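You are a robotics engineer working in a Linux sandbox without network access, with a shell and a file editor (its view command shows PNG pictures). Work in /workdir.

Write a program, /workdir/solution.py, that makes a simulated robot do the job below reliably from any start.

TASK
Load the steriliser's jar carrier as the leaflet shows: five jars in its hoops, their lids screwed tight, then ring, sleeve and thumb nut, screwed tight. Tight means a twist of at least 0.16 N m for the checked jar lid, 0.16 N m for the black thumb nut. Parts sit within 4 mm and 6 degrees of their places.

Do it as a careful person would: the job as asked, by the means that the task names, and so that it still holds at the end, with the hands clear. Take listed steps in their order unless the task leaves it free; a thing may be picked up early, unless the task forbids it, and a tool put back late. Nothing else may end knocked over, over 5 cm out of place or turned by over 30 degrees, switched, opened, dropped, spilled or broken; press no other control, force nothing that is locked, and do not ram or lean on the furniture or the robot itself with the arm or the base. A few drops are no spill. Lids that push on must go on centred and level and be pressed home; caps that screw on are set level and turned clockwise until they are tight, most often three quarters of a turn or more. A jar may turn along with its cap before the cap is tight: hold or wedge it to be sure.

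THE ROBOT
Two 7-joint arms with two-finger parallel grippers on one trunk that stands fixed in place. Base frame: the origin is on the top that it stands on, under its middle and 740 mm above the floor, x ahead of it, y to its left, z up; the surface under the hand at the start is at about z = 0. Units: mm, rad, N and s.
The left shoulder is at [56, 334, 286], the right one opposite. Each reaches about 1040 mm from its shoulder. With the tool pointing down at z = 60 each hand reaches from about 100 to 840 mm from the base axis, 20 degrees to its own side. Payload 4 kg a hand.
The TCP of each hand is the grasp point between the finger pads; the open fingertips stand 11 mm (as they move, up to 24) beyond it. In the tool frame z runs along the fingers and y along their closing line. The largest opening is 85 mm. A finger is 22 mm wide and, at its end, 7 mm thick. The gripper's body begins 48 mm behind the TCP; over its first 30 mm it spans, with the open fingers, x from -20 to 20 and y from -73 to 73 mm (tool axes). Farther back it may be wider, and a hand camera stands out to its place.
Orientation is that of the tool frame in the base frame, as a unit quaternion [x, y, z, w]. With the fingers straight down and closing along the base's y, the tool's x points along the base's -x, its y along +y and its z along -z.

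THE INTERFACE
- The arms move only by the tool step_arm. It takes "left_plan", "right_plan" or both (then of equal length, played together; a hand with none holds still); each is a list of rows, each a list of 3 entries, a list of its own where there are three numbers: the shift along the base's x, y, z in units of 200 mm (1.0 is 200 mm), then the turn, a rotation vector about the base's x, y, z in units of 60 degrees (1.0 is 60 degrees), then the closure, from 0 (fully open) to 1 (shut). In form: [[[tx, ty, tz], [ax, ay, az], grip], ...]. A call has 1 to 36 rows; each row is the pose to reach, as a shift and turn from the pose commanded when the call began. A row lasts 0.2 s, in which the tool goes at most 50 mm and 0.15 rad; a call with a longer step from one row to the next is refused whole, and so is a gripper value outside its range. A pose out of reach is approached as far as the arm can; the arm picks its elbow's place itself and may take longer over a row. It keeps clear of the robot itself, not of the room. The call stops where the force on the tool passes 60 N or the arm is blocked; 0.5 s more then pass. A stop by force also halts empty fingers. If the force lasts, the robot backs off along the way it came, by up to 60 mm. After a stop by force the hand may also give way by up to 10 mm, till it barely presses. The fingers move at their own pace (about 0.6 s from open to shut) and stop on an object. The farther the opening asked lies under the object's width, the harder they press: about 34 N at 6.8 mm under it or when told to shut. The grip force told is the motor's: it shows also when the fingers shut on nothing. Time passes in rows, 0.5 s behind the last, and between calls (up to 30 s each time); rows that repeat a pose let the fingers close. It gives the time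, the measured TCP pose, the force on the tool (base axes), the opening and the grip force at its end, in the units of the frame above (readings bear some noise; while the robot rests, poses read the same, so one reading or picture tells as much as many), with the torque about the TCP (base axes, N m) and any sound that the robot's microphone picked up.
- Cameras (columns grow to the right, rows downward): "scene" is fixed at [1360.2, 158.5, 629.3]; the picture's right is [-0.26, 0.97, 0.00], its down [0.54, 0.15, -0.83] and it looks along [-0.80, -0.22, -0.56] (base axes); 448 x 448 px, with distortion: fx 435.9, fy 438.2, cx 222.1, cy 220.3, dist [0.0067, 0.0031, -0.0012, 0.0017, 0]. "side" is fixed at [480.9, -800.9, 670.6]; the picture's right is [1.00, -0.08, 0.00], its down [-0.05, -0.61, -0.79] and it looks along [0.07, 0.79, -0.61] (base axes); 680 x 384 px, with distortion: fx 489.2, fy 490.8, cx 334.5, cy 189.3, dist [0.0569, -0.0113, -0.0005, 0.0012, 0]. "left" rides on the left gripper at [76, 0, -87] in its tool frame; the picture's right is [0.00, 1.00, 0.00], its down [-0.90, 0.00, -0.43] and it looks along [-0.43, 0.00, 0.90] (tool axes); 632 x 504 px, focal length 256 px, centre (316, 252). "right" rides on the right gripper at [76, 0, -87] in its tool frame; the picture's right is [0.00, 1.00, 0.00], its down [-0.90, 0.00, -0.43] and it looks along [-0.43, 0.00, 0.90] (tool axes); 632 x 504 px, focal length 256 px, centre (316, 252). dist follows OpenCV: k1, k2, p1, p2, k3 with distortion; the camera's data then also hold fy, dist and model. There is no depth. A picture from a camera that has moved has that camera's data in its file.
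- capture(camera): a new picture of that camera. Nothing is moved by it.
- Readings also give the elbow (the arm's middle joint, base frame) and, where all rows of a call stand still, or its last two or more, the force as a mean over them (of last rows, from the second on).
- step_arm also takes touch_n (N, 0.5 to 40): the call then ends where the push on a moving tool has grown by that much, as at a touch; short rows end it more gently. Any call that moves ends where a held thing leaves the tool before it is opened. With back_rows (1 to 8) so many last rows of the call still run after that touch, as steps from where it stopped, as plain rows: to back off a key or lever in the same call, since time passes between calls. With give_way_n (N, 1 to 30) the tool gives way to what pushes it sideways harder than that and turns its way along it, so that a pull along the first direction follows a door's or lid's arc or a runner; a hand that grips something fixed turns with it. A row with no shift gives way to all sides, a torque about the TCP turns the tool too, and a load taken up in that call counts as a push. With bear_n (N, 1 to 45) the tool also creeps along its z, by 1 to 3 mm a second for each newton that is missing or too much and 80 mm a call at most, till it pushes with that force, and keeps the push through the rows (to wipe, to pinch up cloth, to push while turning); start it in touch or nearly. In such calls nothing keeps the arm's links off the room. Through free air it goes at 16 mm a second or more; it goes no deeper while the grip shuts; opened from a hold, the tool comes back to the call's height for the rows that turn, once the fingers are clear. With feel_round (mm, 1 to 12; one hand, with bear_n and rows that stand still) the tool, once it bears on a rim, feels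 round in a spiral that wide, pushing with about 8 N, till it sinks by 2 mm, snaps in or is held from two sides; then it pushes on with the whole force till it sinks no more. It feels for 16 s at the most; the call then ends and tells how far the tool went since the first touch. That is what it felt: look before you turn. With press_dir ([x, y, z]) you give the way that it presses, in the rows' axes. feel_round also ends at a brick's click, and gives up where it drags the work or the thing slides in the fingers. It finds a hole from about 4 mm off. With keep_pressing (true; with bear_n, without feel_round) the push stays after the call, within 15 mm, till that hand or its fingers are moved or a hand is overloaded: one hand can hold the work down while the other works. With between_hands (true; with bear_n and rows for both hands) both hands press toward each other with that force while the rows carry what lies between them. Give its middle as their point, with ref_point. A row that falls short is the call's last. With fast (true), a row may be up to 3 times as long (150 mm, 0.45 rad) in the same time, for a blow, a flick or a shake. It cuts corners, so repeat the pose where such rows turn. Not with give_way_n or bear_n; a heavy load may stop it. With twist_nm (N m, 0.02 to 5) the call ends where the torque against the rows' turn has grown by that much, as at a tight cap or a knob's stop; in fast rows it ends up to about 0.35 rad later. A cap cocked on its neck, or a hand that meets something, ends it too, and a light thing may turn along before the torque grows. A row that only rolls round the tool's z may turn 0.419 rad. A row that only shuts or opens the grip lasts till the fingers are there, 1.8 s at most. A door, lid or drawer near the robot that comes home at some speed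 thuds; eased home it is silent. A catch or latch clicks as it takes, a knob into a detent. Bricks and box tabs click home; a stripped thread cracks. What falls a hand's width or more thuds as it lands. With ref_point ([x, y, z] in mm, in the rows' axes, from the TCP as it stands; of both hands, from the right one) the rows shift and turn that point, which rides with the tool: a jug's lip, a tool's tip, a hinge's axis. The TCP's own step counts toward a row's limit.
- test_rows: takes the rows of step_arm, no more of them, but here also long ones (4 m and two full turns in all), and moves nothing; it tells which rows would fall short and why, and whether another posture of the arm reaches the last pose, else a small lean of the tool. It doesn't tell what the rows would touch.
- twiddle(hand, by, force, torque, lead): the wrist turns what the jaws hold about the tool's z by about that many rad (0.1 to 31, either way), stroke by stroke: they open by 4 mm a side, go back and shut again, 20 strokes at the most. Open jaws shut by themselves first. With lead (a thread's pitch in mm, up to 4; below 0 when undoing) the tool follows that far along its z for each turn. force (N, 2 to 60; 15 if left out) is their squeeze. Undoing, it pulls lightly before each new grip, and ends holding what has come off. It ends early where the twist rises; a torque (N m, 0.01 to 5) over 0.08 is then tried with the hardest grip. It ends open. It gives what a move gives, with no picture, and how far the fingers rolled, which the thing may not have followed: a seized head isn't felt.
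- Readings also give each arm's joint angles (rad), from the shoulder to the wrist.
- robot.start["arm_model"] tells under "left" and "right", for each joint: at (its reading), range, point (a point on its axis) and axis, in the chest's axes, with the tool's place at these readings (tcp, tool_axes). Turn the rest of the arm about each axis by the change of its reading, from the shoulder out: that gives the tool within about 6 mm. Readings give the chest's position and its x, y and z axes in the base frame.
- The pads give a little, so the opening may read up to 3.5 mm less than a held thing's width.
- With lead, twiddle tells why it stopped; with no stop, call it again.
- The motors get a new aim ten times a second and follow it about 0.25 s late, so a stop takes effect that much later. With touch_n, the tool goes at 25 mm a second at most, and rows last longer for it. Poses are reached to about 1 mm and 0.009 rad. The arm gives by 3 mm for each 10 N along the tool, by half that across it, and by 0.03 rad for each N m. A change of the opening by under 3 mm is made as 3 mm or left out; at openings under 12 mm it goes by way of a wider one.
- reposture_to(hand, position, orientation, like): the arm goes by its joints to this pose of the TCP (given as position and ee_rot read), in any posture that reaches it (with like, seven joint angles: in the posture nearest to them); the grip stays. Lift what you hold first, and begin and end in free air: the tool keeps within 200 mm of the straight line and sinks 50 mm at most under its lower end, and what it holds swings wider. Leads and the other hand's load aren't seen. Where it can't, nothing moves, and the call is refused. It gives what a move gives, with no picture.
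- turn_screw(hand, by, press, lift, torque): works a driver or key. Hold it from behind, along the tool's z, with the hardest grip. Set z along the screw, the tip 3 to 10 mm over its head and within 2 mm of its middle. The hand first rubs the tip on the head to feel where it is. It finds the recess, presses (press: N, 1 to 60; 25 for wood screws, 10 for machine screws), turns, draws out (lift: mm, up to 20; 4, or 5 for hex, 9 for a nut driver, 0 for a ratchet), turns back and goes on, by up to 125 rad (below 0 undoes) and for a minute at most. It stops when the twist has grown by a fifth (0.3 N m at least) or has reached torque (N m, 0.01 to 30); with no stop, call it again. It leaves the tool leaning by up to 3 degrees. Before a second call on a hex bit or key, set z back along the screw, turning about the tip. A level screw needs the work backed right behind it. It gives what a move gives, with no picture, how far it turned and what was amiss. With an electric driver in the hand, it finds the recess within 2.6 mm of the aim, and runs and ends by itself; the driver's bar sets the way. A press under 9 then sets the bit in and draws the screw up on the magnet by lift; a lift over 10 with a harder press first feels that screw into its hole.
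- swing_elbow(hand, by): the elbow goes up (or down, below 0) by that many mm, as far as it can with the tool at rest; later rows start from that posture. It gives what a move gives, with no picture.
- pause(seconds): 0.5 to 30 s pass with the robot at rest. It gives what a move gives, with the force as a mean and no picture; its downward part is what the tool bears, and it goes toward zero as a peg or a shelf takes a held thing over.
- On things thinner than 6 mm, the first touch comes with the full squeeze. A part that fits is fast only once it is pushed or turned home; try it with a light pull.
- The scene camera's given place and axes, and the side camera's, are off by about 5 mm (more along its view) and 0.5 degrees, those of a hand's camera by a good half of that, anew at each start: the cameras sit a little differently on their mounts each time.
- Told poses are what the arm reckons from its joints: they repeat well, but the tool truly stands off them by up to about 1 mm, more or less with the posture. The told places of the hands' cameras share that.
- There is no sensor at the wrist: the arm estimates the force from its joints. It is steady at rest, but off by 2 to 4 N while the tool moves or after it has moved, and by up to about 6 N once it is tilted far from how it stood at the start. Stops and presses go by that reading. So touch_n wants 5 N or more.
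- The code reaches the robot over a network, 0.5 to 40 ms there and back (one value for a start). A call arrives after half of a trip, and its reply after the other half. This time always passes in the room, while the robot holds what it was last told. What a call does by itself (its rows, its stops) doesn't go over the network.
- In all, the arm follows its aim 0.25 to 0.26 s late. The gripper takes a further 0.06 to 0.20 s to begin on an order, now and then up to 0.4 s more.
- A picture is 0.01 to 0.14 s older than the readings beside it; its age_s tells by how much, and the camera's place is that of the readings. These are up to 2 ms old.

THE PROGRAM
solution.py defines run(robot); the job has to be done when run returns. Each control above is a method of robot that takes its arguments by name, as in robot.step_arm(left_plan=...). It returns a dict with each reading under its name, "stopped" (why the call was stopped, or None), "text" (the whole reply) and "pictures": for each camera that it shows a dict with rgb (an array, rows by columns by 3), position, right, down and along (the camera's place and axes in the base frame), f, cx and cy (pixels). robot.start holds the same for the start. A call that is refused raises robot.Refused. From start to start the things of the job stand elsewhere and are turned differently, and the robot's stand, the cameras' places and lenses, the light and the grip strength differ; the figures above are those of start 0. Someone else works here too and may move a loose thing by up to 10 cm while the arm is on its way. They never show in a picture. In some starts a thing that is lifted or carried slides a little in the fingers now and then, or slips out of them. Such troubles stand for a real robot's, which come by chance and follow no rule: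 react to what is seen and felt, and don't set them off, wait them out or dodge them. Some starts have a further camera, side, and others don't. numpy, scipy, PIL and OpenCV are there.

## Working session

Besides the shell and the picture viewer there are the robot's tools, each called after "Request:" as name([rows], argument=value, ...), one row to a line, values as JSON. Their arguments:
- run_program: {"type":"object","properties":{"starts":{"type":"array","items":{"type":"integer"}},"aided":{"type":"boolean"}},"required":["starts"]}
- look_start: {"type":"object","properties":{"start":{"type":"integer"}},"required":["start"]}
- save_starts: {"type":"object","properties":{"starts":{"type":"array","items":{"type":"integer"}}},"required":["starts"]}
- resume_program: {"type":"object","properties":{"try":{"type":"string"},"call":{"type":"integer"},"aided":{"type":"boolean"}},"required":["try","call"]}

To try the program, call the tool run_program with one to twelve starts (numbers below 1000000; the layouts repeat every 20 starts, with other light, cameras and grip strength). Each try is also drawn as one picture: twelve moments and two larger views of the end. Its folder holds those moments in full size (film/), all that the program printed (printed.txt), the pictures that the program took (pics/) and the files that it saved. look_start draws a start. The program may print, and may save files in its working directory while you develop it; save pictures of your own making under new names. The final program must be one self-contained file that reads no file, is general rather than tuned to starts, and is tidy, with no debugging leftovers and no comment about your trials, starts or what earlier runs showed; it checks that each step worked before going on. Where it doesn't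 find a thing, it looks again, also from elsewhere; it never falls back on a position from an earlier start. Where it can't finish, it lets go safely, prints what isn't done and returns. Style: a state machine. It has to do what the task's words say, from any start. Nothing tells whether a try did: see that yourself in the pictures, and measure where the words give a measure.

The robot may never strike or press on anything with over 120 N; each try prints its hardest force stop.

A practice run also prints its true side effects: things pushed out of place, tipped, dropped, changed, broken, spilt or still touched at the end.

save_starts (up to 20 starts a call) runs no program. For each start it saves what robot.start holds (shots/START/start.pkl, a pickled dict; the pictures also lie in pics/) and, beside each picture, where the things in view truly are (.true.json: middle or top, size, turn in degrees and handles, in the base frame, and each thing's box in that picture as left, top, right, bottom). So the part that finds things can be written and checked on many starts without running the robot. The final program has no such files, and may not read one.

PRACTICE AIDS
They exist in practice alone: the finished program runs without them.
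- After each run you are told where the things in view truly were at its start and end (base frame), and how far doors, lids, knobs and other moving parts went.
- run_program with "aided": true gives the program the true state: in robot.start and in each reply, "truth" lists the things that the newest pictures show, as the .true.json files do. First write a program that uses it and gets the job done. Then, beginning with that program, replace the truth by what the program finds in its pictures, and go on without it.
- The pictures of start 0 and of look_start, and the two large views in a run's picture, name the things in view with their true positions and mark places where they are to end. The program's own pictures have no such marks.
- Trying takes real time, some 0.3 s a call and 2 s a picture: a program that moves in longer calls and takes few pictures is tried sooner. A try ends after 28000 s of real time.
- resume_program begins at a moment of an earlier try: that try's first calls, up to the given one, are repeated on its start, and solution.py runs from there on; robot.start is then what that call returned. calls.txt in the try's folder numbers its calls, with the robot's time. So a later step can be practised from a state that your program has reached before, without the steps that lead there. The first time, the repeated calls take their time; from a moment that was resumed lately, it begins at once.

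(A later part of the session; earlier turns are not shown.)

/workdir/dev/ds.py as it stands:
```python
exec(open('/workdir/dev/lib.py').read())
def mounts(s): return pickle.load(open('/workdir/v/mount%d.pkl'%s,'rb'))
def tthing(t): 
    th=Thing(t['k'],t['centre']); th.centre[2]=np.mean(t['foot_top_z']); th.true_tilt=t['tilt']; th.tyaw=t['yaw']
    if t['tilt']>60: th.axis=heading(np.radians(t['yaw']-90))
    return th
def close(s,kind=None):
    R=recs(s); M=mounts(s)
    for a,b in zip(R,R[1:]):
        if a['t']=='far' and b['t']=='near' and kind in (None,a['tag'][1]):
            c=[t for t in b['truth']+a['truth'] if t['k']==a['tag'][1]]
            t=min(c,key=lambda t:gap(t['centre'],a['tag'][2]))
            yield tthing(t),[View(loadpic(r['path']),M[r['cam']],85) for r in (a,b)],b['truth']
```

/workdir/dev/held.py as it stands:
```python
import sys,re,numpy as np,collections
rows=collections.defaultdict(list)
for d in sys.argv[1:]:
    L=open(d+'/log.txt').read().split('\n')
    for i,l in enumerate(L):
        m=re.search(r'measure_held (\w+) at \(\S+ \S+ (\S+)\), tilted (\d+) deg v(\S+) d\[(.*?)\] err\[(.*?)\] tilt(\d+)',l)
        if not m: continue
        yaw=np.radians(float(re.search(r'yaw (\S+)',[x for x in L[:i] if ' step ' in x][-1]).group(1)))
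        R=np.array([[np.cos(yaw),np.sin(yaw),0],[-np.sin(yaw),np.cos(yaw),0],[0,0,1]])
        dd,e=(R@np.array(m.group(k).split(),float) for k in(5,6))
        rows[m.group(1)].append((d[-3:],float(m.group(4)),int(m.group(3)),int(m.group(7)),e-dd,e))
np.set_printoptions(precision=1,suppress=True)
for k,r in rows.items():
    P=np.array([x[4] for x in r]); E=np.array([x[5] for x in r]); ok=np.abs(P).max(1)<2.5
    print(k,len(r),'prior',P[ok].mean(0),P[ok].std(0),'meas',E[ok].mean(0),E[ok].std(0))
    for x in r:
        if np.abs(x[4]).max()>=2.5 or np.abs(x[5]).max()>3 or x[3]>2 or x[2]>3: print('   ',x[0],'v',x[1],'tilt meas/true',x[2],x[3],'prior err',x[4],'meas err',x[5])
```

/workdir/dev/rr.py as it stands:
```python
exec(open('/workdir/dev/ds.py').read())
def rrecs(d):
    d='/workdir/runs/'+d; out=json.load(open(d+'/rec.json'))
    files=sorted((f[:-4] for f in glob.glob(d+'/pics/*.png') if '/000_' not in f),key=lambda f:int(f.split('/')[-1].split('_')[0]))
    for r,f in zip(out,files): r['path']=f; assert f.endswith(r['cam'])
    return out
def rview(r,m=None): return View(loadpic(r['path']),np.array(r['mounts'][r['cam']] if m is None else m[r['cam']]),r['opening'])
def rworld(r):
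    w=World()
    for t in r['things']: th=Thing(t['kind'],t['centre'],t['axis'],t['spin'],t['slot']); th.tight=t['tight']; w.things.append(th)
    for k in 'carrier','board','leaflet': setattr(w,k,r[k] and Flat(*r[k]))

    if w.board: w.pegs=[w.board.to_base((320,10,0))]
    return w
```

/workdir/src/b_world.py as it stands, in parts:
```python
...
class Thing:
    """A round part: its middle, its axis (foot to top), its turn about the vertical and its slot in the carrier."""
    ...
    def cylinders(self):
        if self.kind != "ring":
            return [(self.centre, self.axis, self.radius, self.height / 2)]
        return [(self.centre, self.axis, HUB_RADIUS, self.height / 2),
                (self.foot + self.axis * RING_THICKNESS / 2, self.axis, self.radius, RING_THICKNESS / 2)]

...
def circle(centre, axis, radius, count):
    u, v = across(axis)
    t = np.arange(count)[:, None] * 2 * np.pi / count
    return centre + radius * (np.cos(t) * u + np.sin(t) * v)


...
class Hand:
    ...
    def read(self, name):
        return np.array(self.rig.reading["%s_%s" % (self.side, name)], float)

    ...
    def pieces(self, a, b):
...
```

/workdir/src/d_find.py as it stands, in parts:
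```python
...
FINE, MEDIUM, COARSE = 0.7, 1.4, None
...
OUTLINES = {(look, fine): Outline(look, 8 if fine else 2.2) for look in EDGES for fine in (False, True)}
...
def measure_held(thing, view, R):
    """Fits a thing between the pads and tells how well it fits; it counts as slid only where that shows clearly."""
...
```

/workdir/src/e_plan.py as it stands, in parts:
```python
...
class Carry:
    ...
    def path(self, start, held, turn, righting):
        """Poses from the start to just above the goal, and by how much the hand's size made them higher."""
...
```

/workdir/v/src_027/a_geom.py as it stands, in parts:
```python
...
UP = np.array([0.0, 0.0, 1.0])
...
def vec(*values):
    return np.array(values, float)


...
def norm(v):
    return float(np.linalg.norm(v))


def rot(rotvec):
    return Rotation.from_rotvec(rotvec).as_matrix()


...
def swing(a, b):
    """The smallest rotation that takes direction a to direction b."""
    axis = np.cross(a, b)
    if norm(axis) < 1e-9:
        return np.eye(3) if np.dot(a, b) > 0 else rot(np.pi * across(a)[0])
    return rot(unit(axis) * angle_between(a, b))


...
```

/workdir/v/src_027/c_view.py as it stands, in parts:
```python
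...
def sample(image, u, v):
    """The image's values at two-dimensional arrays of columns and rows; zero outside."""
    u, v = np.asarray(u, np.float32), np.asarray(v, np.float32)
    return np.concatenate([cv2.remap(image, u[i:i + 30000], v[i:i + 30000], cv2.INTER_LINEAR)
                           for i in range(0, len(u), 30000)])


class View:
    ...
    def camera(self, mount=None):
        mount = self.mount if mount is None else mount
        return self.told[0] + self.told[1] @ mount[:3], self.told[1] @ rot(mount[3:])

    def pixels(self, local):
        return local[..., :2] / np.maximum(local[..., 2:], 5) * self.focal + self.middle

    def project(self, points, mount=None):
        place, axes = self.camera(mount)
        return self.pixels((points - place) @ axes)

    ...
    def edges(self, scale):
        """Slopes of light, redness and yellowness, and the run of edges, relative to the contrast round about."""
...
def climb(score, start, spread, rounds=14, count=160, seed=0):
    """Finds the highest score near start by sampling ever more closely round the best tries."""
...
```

```bash
cd /workdir; cat dev/data.py | head -30; sed -i "s#d='/workdir/runs/'+d#d='/workdir/v/data/'+d#" dev/rr.py; cat > dev/hd.py <<'E'
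exec(open('/workdir/dev/rr.py').read())
def held_cases(runs):
    for d in runs:
        R=rrecs(d)
        for i,r in enumerate(R):
            if r['state']=='insert' and r['carried'] and R[i-1]['state']!='insert':
                c=r['carried']; th=Thing(c['kind'],c['centre'],c['axis'],c['spin'])
                T=[t for t in r['truth'] if t['k']==th.kind]
                t=min(T,key=lambda t:norm(vec(*t['centre'])-th.centre)) if T else None
                true=None if t is None else vec(*t['centre'][:2],np.mean(t['foot_top_z']))
                yield d,i,r,th,true,t and t['tilt']
RUNS=sorted(os.path.basename(d) for d in glob.glob('/workdir/v/data/0*'))
def draw(img,view,th,col):
    o=OUTLINES[th.look,True]; p,t=o.pieces(view,th.centre[None],th.axis[None]); p=p[:,0].T; ok=np.abs(t[:,0]).sum(0)>0
    for u,v in view.pixels(p[ok]): cv2.circle(img,(int(u*2+.5),int(v*2+.5)),1,col,-1)
if __name__=='__main__':
    want=[tuple(a.split(':')) for a in sys.argv[1:]]; tiles=[]
    for d,i,r,th,true,tilt in held_cases(RUNS):
        if (d[-2:],str(i)) in want:
            v=rview(r); img=cv2.resize(v.rgb.astype(np.uint8),None,fx=2,fy=2); f,val=measure_held(th,v,np.array(r['R']))
            tiles.append(img[300:900,380:900].copy()); draw(img,v,th,(0,255,0)); draw(img,v,f,(0,255,255)); tiles.append(img[300:900,380:900]); print(d,i,f,val)
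    cv2.imwrite('/workdir/v/a.png',np.vstack([np.hstack(tiles[::2]),np.hstack(tiles[1::2])])[...,::-1])
E
grep -B1 "measure_held" runs/028_start72/log.txt | grep -B1 "\-4.0\]"; python3 dev/held.py runs/028_start*
```

```text
import sys,glob,json,pickle
sys.path.insert(0,'/workdir/dev')
from common import *
KN={'small rillettes jar':'jar','checked jar lid':'lid','clamping ring':'ring','wooden sleeve':'sleeve','black thumb nut':'nut','jar carrier':'carrier','leaflet':'leaflet','jar board':'board'}
def rundir(s): return glob.glob('/workdir/runs/02[123]_start%d'%s)[0]
def recs(s):
    d=rundir(s); out=json.load(open(d+'/rec.json'))
    files=sorted(f[:-4] for f in glob.glob(d+'/pics/*.png') if '/000_' not in f); assert len(files)==len(out)
    for r,f in zip(out,files):
        r['path']=f; assert f.endswith(r['cam'])
        r['truth']=[dict(t,k=KN[t['name']]) for t in r['truth'] if t['name'] in KN]
        r['t']=r['tag'] if isinstance(r['tag'],str) else r['tag'][0]
    return out
  848    #316 capture 70
  848   measure_held lid at (538.4, -91.7, 103.5), tilted 0 deg v0.77 d[0.0 0.0 0.0] err[0.4 -0.7 -4.0] tilt0
jar 50 prior [-0.4  0.1  0. ] [0.8 0.5 0.3] meas [-0.4  0.1  0. ] [0.8 0.5 0.3]
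    t64 v 0.83 tilt meas/true 0 3 prior err [-0.6  0.4 10.2] meas err [-0.5  0.8  0.2]
lid 52 prior [ 0.3 -0.1 -0. ] [0.7 0.5 0.3] meas [ 0.3 -0.1 -0.2] [0.9 0.5 1.1]
    t65 v 0.54 tilt meas/true 2 0 prior err [1.8 0.7 0. ] meas err [ 4.2  1.3 -7.7]
    t72 v 0.77 tilt meas/true 0 0 prior err [ 0.6  0.6 -4. ] meas err [ 0.6  0.6 -4. ]
ring 9 prior [ 0.2  0.1 -0. ] [0.8 0.8 0.4] meas [ 0.2  0.1 -0. ] [0.8 0.8 0.4]
sleeve 8 prior [ 0.3 -0.2 -0.2] [0.6 0.3 0.2] meas [ 0.3 -0.2 -0.2] [0.6 0.3 0.2]
    t74 v 0.78 tilt meas/true 0 0 prior err [-0.7  0.8 -2.8] meas err [-0.7  0.8 -2.8]
nut 8 prior [-0.6  0.2 -0.2] [0.5 0.5 0.2] meas [-0.6  0.2 -0.2] [0.5 0.5 0.2]
    t72 v 0.98 tilt meas/true 0 0 prior err [-0.4 -0.   3.8] meas err [-0.4 -0.   3.8]
```

```bash
cd /workdir; python3 dev/hd.py 65:43 72:70 2>&1 | tail -3; python3 - <<'E'
exec(open('/workdir/dev/hd.py').read().split("if __name__=='__main__':\n    want")[0])
tiles=[];seen={}
for d,i,r,th,true,tilt in held_cases(RUNS):
    if seen.get(th.kind,0)<1 and d[-2:]=='72':
        seen[th.kind]=1; R=rrecs(d)
        tiles.append(np.vstack([rview(x).rgb[130:430,166:466] for x in (R[i-1],r)]))
cv2.imwrite('/workdir/v/b.png',np.hstack(tiles).astype(np.uint8)[...,::-1])
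E
```

```text
028_start65 43 lid at (372.0, -73.7, 96.3), tilted 2 deg 0.542625945217913
028_start72 70 lid at (538.4, -91.7, 103.5), tilted 0 deg 0.7711539539615045
```

View /workdir/v/a.png

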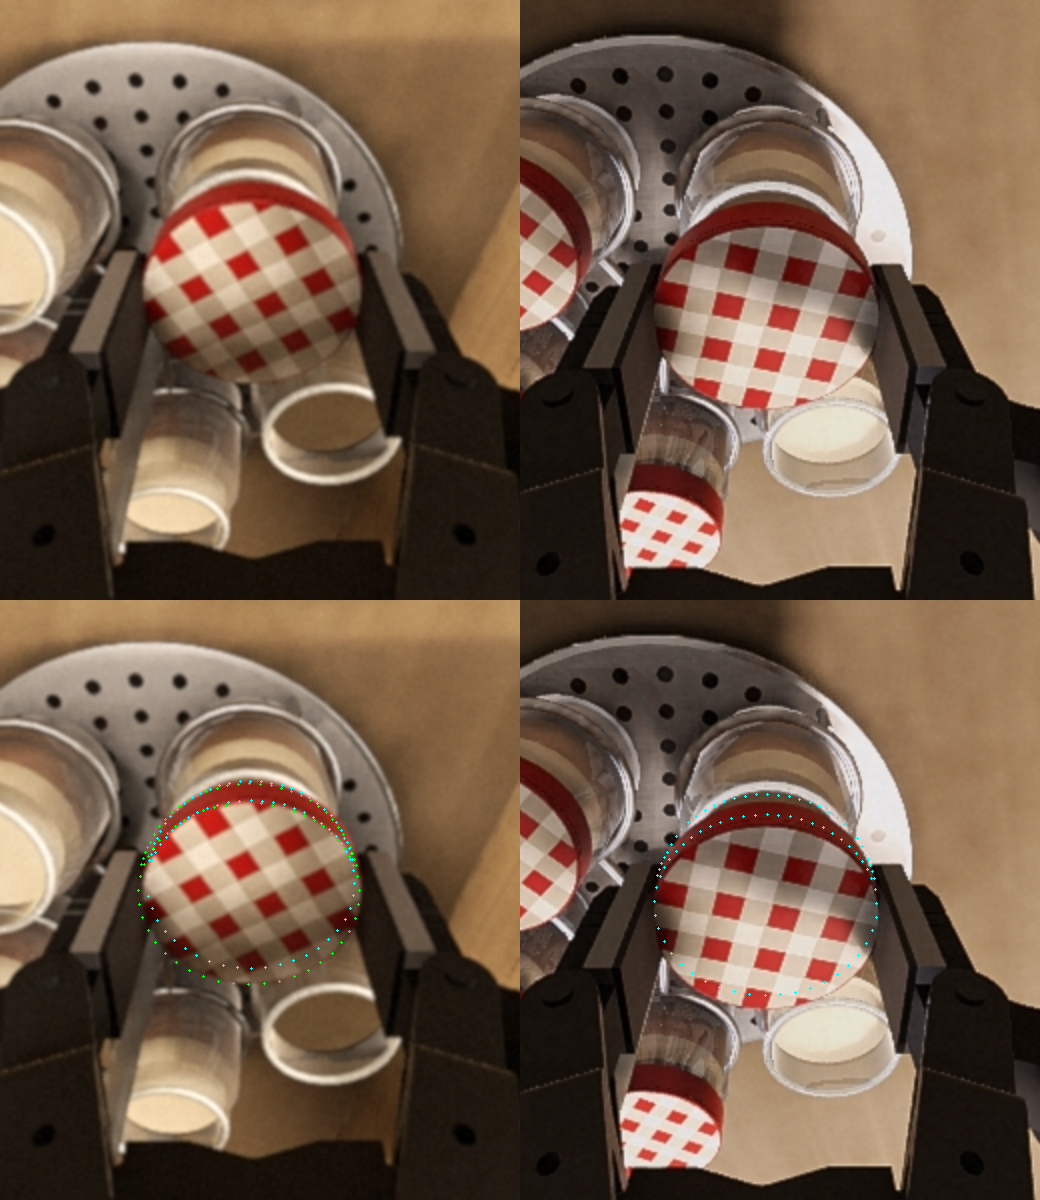

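View /workdir/v/b.png

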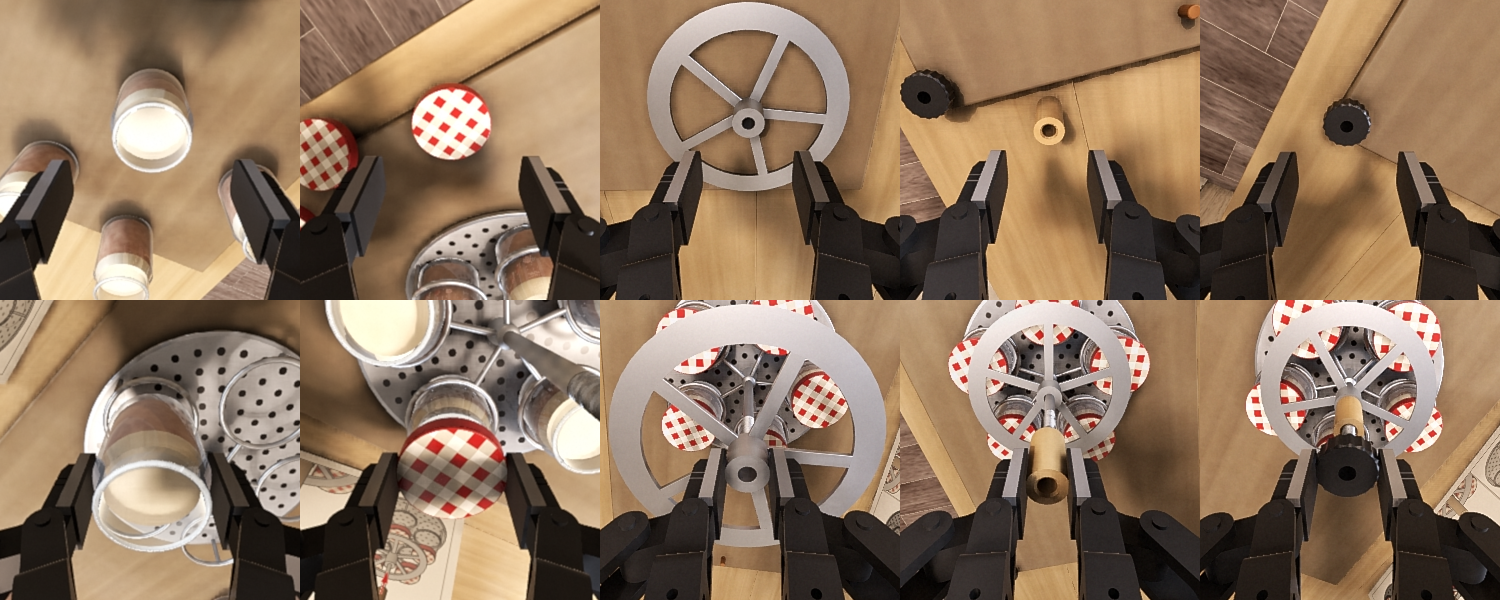

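```bash
cd /workdir; cat > dev/tm.py <<'E'
exec(open('/workdir/dev/hd.py').read().split("if __name__=='__main__':\n    want")[0])
np.set_printoptions(precision=1,suppress=True,linewidth=200)
def skin(thing, lens):
    points = []
    for centre, axis, radius, half in thing.cylinders():
        points += [circle(centre + half * axis, axis, r, int(4 * r)) for r in np.arange(radius + 1, max(radius - 17, 2), -1.3)]
        rim = circle(0, axis, radius, int(4 * radius))
        points += [centre + z * axis + rim[rim @ (lens - centre) > 1.3*radius ** 2] for z in np.arange(-half - 1, half, 1.6)]
    return np.vstack(points)
def feats(view,points,scale):
    u,v=np.moveaxis(view.project(points),-1,0)
    return np.concatenate([sample(m,u,v) for m in view.edges(scale)],-1)*sample(view.clear,u,v)[...,None]*W
W=vec(1,1,1,1,1,1,1,1)
def match(A,thA,B,thB,R):
    pA=skin(thA,A.camera()[0]); T=swing(UP,thB.axis)@rot((thB.spin-thA.spin)*UP)@swing(UP,thA.axis).T
    rel=(pA-thA.centre)@T.T
    def score(tries,scale):
        a=feats(A,pA[None],scale)[0]
        turned=rel+tries[:,3,None,None]*0.02*np.cross(R[:,1],rel)
        b=feats(B,turned+(thB.centre+tries[:,:3]@R.T)[:,None],scale)
        return (a*b).sum((1,2))/np.sqrt((a*a).sum()*(b*b).sum((1,2))+1e-6)
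    tries=np.array([(x,0,z,0) for x in np.arange(-13.5,14,1.5) for z in np.arange(-12,15,1.5)])
    v=score(tries,MEDIUM)
    best,val=climb(lambda t:score(t,FINE)-0.002*t[:,3]**2,tries[v.argmax()],(1,.5,1,1),8,48)
    return best,val,score(np.zeros((1,4)),FINE)[0]
rows=collections.defaultdict(list)
for d,i,r,th,true,tilt in held_cases(RUNS[int(sys.argv[1])::2]):
    if true is None: continue
    Rr=rrecs(d); l=r['things'][r['load']]; thA=Thing(l['kind'],l['centre'],l['axis'],l['spin']); R=np.array(r['R']); t0=time.time()
    best,val,v0=match(rview(Rr[i-1]),thA,rview(r),th,R)
    tr=(true-th.centre)@R; e=best[:3]-tr; rows[th.kind].append(np.r_[e,val,tr,best])
    if np.abs(tr).max()>2.5 or np.abs(e).max()>2.5: print(d[-2:],i,th.kind,'true',tr,tilt,'meas',best,'v %.2f v0 %.2f %.1fs'%(val,v0,time.time()-t0))
for k,a in rows.items(): a=np.array(a); print(k,len(a),'err',a[:,:3].mean(0),a[:,:3].std(0),'v %.2f..%.2f'%(a[:,3].min(),a[:,3].max()),'meas sd',a[:,7:].std(0))
E
sed -i '1a import collections,time' dev/tm.py; export OMP_NUM_THREADS=1; (python3 dev/tm.py 0 > /tmp/a.txt 2>&1 & python3 dev/tm.py 1 > /tmp/b.txt 2>&1; wait); cat /tmp/a.txt /tmp/b.txt
```

```text
63 41 lid true [-1.  0.  0.] 0 meas [-2.3 -0.5  2.8 -0.7] v 0.61 v0 0.51 0.2s
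63 86 lid true [-0.4 -0.4  0.3] 0 meas [-3.5 -0.1  4.2 -1.3] v 0.39 v0 0.25 0.2s
63 93 lid true [ 0.2 -0.5 -0.2] 0 meas [-2.4  0.7  2.3 -0.8] v 0.58 v0 0.48 0.2s
63 109 lid true [ 0.1 -0.3 -0.3] 0 meas [-2.6  0.6  2.2 -0.5] v 0.66 v0 0.47 0.2s
63 140 nut true [-1.5 -0.6 -0.1] 0 meas [-3.9 -0.   3.  -0.8] v 0.30 v0 0.20 0.1s
65 26 jar true [-2.1  0.3  0.1] 0 meas [ 2.7 -0.2 -2.   2.2] v 0.20 v0 0.13 0.3s
65 43 lid true [ 1.8 -0.7 -0. ] 0 meas [-0.9  0.8  2.2  0.3] v 0.66 v0 0.53 0.2s
65 58 lid true [ 1.  -0.4  0.3] 1 meas [-2.1  0.7  2.2 -0.6] v 0.67 v0 0.49 0.2s
65 73 lid true [1.3 0.7 0.1] 0 meas [-1.7 -0.1  2.1 -1.2] v 0.73 v0 0.67 0.2s
65 107 lid true [0.5 0.1 0.2] 0 meas [-2.  -1.   3.4  0. ] v 0.60 v0 0.45 0.2s
72 70 lid true [ 0.6 -0.5 -4. ] 0 meas [-2.1  0.1 -1.6 -0.9] v 0.65 v0 0.09 0.2s
72 77 lid true [ 0.5 -0.4 -0.1] 0 meas [-2.3  0.2  3.4 -1.3] v 0.51 v0 0.44 0.2s
72 103 sleeve true [-0.3  0.2 -0.2] 0 meas [-5.3 -0.6  7.8  0.3] v 0.27 v0 0.22 0.1s
72 108 nut true [-0.3  0.   3.8] 0 meas [-0.5  0.2  5.6 -0.3] v 0.42 v0 0.08 0.1s
75 117 sleeve true [ 0.3 -0.3 -0.2] 0 meas [ 2.  -0.8 14.4 -1.8] v 0.27 v0 0.19 0.1s
75 122 nut true [-0.3 -0.3  0. ] 0 meas [-5.6  0.3  5.7  0.3] v 0.27 v0 0.22 0.1s
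78 49 lid true [0.7 0.4 0.2] 0 meas [-3.3  0.1  2.6 -1.1] v 0.65 v0 0.26 0.2s
78 95 lid true [-0.8 -0.  -0.5] 0 meas [-2.6  0.3  2.8 -1.1] v 0.60 v0 0.54 0.2s
78 121 sleeve true [ 0.4  0.6 -0.2] 0 meas [ 2.7  0.7 -4.7  0.1] v 0.32 v0 0.28 0.1s
78 128 nut true [-0.4 -0.5  0.1] 0 meas [-10.7   1.   13.8   0.2] v 0.26 v0 0.15 0.2s
jar 25 err [ 0.9  0.4 -0.4] [1.3 0.9 0.7] v 0.20..0.53 meas sd [1.1 0.7 0.7 0.7]
lid 26 err [-2.1  0.1  2.2] [0.9 0.8 0.7] v 0.39..0.73 meas sd [0.9 0.5 1.  0.5]
ring 4 err [-0.1  0.2 -0.1] [0.9 0.3 0.1] v 0.50..0.65 meas sd [0.3 0.1 0.4 0.1]
sleeve 4 err [-0.6 -0.5  5. ] [2.9 0.4 7.1] v 0.27..0.39 meas sd [3.2 0.6 7.1 0.9]
nut 4 err [-4.6  0.7  6.1] [3.8 0.5 4.6] v 0.26..0.42 meas sd [3.7 0.4 4.1 0.4]
64 21 jar true [-0.7 -0.3 10.2] 3 meas [1.8 0.7 8.4 0.6] v 0.31 v0 0.00 0.3s
64 38 jar true [-1.2  0.2  0.1] 0 meas [ 1.3  0.6 -2.8 -0.7] v 0.40 v0 0.31 0.3s
64 76 lid true [0.8 1.1 0.1] 0 meas [-1.8  0.6  1.6 -0.3] v 0.56 v0 0.39 0.2s
67 21 jar true [ 0.2  0.2 -0.3] 0 meas [-5.9 -0.9 17.2  0.9] v 0.22 v0 0.15 0.3s
67 43 lid true [-0.5  0.3 -0.3] 0 meas [-3.3  0.2  3.3 -0.7] v 0.58 v0 0.48 0.2s
67 48 lid true [ 0.3 -0.6 -0.5] 0 meas [-2.5 -0.5  3.1 -0.9] v 0.67 v0 0.57 0.2s
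67 55 lid true [ 0.8 -0.6 -0.2] 0 meas [-1.7  0.4  3.2 -0.2] v 0.52 v0 0.45 0.2s
67 62 lid true [ 0.6  0.3 -0.2] 0 meas [-2.   0.5  3.6 -0.7] v 0.55 v0 0.40 0.2s
67 77 lid true [ 0.8 -0.2  0.1] 0 meas [-2.6  0.4  3.7 -1. ] v 0.68 v0 0.61 0.2s
74 43 lid true [ 0.5 -0.1 -0.1] 0 meas [-1.5  0.   2.5 -0.7] v 0.65 v0 0.60 0.2s
74 93 sleeve true [-0.7 -0.8 -2.8] 0 meas [-0.5  0.8 -2.6  1.1] v 0.27 v0 0.11 0.1s
74 100 nut true [-0.8  0.1 -0.7] 0 meas [-6.9  0.1  6.6 -0.4] v 0.28 v0 0.21 0.2s
76 65 lid true [-0.1  0.4 -0.1] 0 meas [-3.2  0.7  4.3 -0.5] v 0.49 v0 0.32 0.2s
76 82 lid true [-0.1 -0.2 -0.2] 0 meas [-3.   0.4  4.  -1.9] v 0.57 v0 0.46 0.2s
76 131 nut true [-1.  -0.7 -0.2] 0 meas [-7.4  0.5  9.  -0.7] v 0.38 v0 0.34 0.1s
79 84 lid true [-0.4  0.7  0.3] 0 meas [-2.1  0.1  3.2 -1.5] v 0.68 v0 0.59 0.2s
79 120 nut true [-0.7  0.7 -0.1] 0 meas [-5.7 -0.5  7.1  0.7] v 0.39 v0 0.29 0.2s
jar 25 err [0.5 0.4 0.3] [1.6 0.7 3.6] v 0.22..0.55 meas sd [1.5 0.6 3.9 0.4]
lid 26 err [-2.  -0.1  2.4] [0.7 0.6 1. ] v 0.49..0.76 meas sd [0.8 0.4 0.9 0.5]
ring 5 err [-0.7  0.3  0.3] [0.6 1.1 0.3] v 0.43..0.53 meas sd [0.3 0.3 0.3 0.6]
sleeve 4 err [-0.3  0.7  1.1] [0.7 0.8 1. ] v 0.27..0.38 meas sd [0.8 0.5 1.7 0.6]
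nut 4 err [-4.7 -0.1  6.2] [2.1 0.8 3. ] v 0.28..0.39 meas sd [2.6 0.4 2.9 0.6]
```

```bash
cd /workdir; ls; wc -l src/*.py; cat dev/mk.sh; cat src/a_geom.py
```

```text
dev
pics
runs
shots
solution.py
src
start0
v
   162 src/a_geom.py
   550 src/b_world.py
   201 src/c_view.py
   453 src/d_find.py
   357 src/e_plan.py
   492 src/f_job.py
  2215 total
#!/bin/bash
cd /workdir; cat src/*.py dev/log.py $@ > solution.py; python3 -m pyflakes solution.py 2>/dev/null | head; python3 -c "import ast;ast.parse(open('/workdir/solution.py').read())"; wc -l solution.py
import itertools
import math

import cv2
import numpy as np
from scipy import ndimage, sparse
from scipy.optimize import least_squares
from scipy.sparse.csgraph import dijkstra
from scipy.spatial.transform import Rotation

# ---------------------------------------------------------------- geometry

UP = np.array([0.0, 0.0, 1.0])
FINGERS_DOWN = np.diag([-1.0, 1.0, -1.0])
LENS = np.array([76.0, 0.0, -87.0])
LENS_AXES = np.array([[0, -0.9022, -0.4313], [1, 0, 0], [0, -0.4313, 0.9022]])


def vec(*values):
    return np.array(values, float)


def unit(v):
    return np.asarray(v, float) / max(np.linalg.norm(v), 1e-12)


def norm(v):
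    return float(np.linalg.norm(v))


def rot(rotvec):
    return Rotation.from_rotvec(rotvec).as_matrix()


def rotvec(matrix):
    return Rotation.from_matrix(matrix).as_rotvec()


def heading(angle):
    return vec(math.cos(angle), math.sin(angle), 0)


def bearing(v):
    return math.atan2(v[1], v[0])


def wrap(angle):
    return (angle + np.pi) % (2 * np.pi) - np.pi


def at_height(p, z):
    return vec(p[0], p[1], z)


def gap(a, b):
    """Distance between two places as seen from above."""
    return math.hypot(a[0] - b[0], a[1] - b[1])


def angle_between(a, b):
    return math.acos(float(np.clip(unit(a) @ unit(b), -1, 1)))


def swing(a, b):
    """The smallest rotation that takes direction a to direction b."""
    axis = np.cross(a, b)
    if norm(axis) < 1e-9:
        return np.eye(3) if np.dot(a, b) > 0 else rot(np.pi * across(a)[0])
    return rot(unit(axis) * angle_between(a, b))


def across(axis):
    """Two unit vectors at right angles to an axis and to each other."""
    u = unit(np.cross(axis, UP if abs(unit(axis)[2]) < 0.9 else vec(0, -1, 0)))
    return u, np.cross(unit(axis), u)


def tool(yaw, pitch=0.0):
    """Fingers down with the camera looking along yaw; pitch lifts the fingertips that way."""
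    return rot(yaw * UP) @ rot(vec(0, -pitch, 0)) @ FINGERS_DOWN


def skew(v):
    return np.array([[0, -v[2], v[1]], [v[2], 0, -v[0]], [-v[1], v[0], 0]], float)


class Chain:
    """Kinematics of one seven-joint arm, for many postures at once."""

    def __init__(self, model, chest):
        self.low, self.high = np.array(model["range"]).T
        self.axes = np.array([unit(a) for a in model["axis"]])
        self.points = np.array(model["point"]) + chest
        self.tcp = np.array(model["tcp"]) + chest
        self.frame = Rotation.from_matrix(np.array(model["tool_axes"]).T).as_matrix()
        p, R, points, axes = self.forward(-np.array(model["at"]))
        self.tcp, self.frame, self.points, self.axes = p[0], R[0], points[0], axes[0]
        self.shoulder = at_height(self.points[0], self.points[1][2])
        self.upper, self.fore = np.diff(self.points[[1, 3, 5], 2])
        self.hand = self.tcp[2] - self.points[5][2]
        self.signs = np.sign(self.axes.sum(1))

    def forward(self, q):
        """Tool place and axes, and a point and direction on each joint's axis."""
        q = np.atleast_2d(q)
        R, t = np.tile(np.eye(3), (len(q), 1, 1)), np.zeros((len(q), 3))
        points, axes = np.empty((len(q), 7, 3)), np.empty((len(q), 7, 3))
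        sin, cos = np.sin(q)[:, :, None, None], np.cos(q)[:, :, None, None]
        for i in range(7):
            points[:, i], axes[:, i] = R @ self.points[i] + t, R @ self.axes[i]
            K = skew(self.axes[i])
            R = R @ (np.eye(3) + sin[:, i] * K + (1 - cos[:, i]) * (K @ K))
            t = points[:, i] - R @ self.points[i]
        return R @ self.tcp + t, R @ self.frame, points, axes

    def refine(self, q, p, R, rounds=8):
        """The postures nearest to q that reach the pose, and which of them truly do."""
        q = np.atleast_2d(q).copy()
        for i in range(rounds + 1):
            tcp, frame, points, axes = self.forward(q)
            turn = Rotation.from_matrix(R @ frame.transpose(0, 2, 1)).as_rotvec()
            miss = np.hstack([(p - tcp) / 300, turn])
            good = np.abs(miss).max(1) < 2e-4
            if good.all() or i == rounds:
                break
            J = np.concatenate([np.cross(axes, tcp[:, None] - points) / 300, axes], axis=2)
            step = (J @ np.linalg.solve(J.transpose(0, 2, 1) @ J + 1e-5 * np.eye(6), miss[..., None]))[..., 0]
            q += step * np.minimum(1, 0.5 / np.maximum(np.abs(step).max(1, keepdims=True), 1e-9))
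        return q, good

    def slack(self, q):
        """How far the nearest joint is from its end."""
        return np.minimum(q - self.low, self.high - q).min(-1)

    def postures(self, p, R, swivels=np.radians(np.arange(-90, 91, 15))):
        """Postures that reach the pose, with the elbow swung to several places."""
        reach = p - self.hand * R[:, 2] - self.shoulder
        d = norm(reach)
        if not 235 < d < self.upper + self.fore - 4:
            return np.empty((0, 7))
        line = reach / d
        high = unit(UP - line[2] * line)
        along = (d * d + self.upper ** 2 - self.fore ** 2) / (2 * d)
        out = math.sqrt(self.upper ** 2 - along ** 2)
        upper = (along * line + out * (np.cos(swivels)[:, None] * high
                                       + np.sin(swivels)[:, None] * np.cross(line, high))) / self.upper
        fore = (reach - self.upper * upper) / self.fore
        hinge = np.cross(upper, fore)
        hinge /= np.linalg.norm(hinge, axis=1, keepdims=True)
        first = euler_zyz(np.stack([np.cross(hinge, upper), hinge, upper], axis=2))
        last = euler_zyz(np.stack([np.cross(hinge, fore), hinge, fore], axis=1) @ R @ self.frame.T)
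        bend = np.arccos(np.clip((upper * fore).sum(1), -1, 1))
        q = np.column_stack([first, bend, last])
        leaning_back = q * vec(1, -1, 1, 1, 1, 1, 1) + vec(np.pi, 0, np.pi, 0, 0, 0, 0)
        q = np.where((np.abs(q[:, 2]) > 2.4)[:, None], leaning_back, q)
        q, good = self.refine(wrap(q * self.signs), p, R)
        return q[good & (self.slack(q) > 0.04)]


def euler_zyz(R):
    return np.column_stack([np.arctan2(R[:, 1, 2], R[:, 0, 2]), np.arccos(np.clip(R[:, 2, 2], -1, 1)),
                            np.arctan2(R[:, 2, 1], -R[:, 2, 0])])
```

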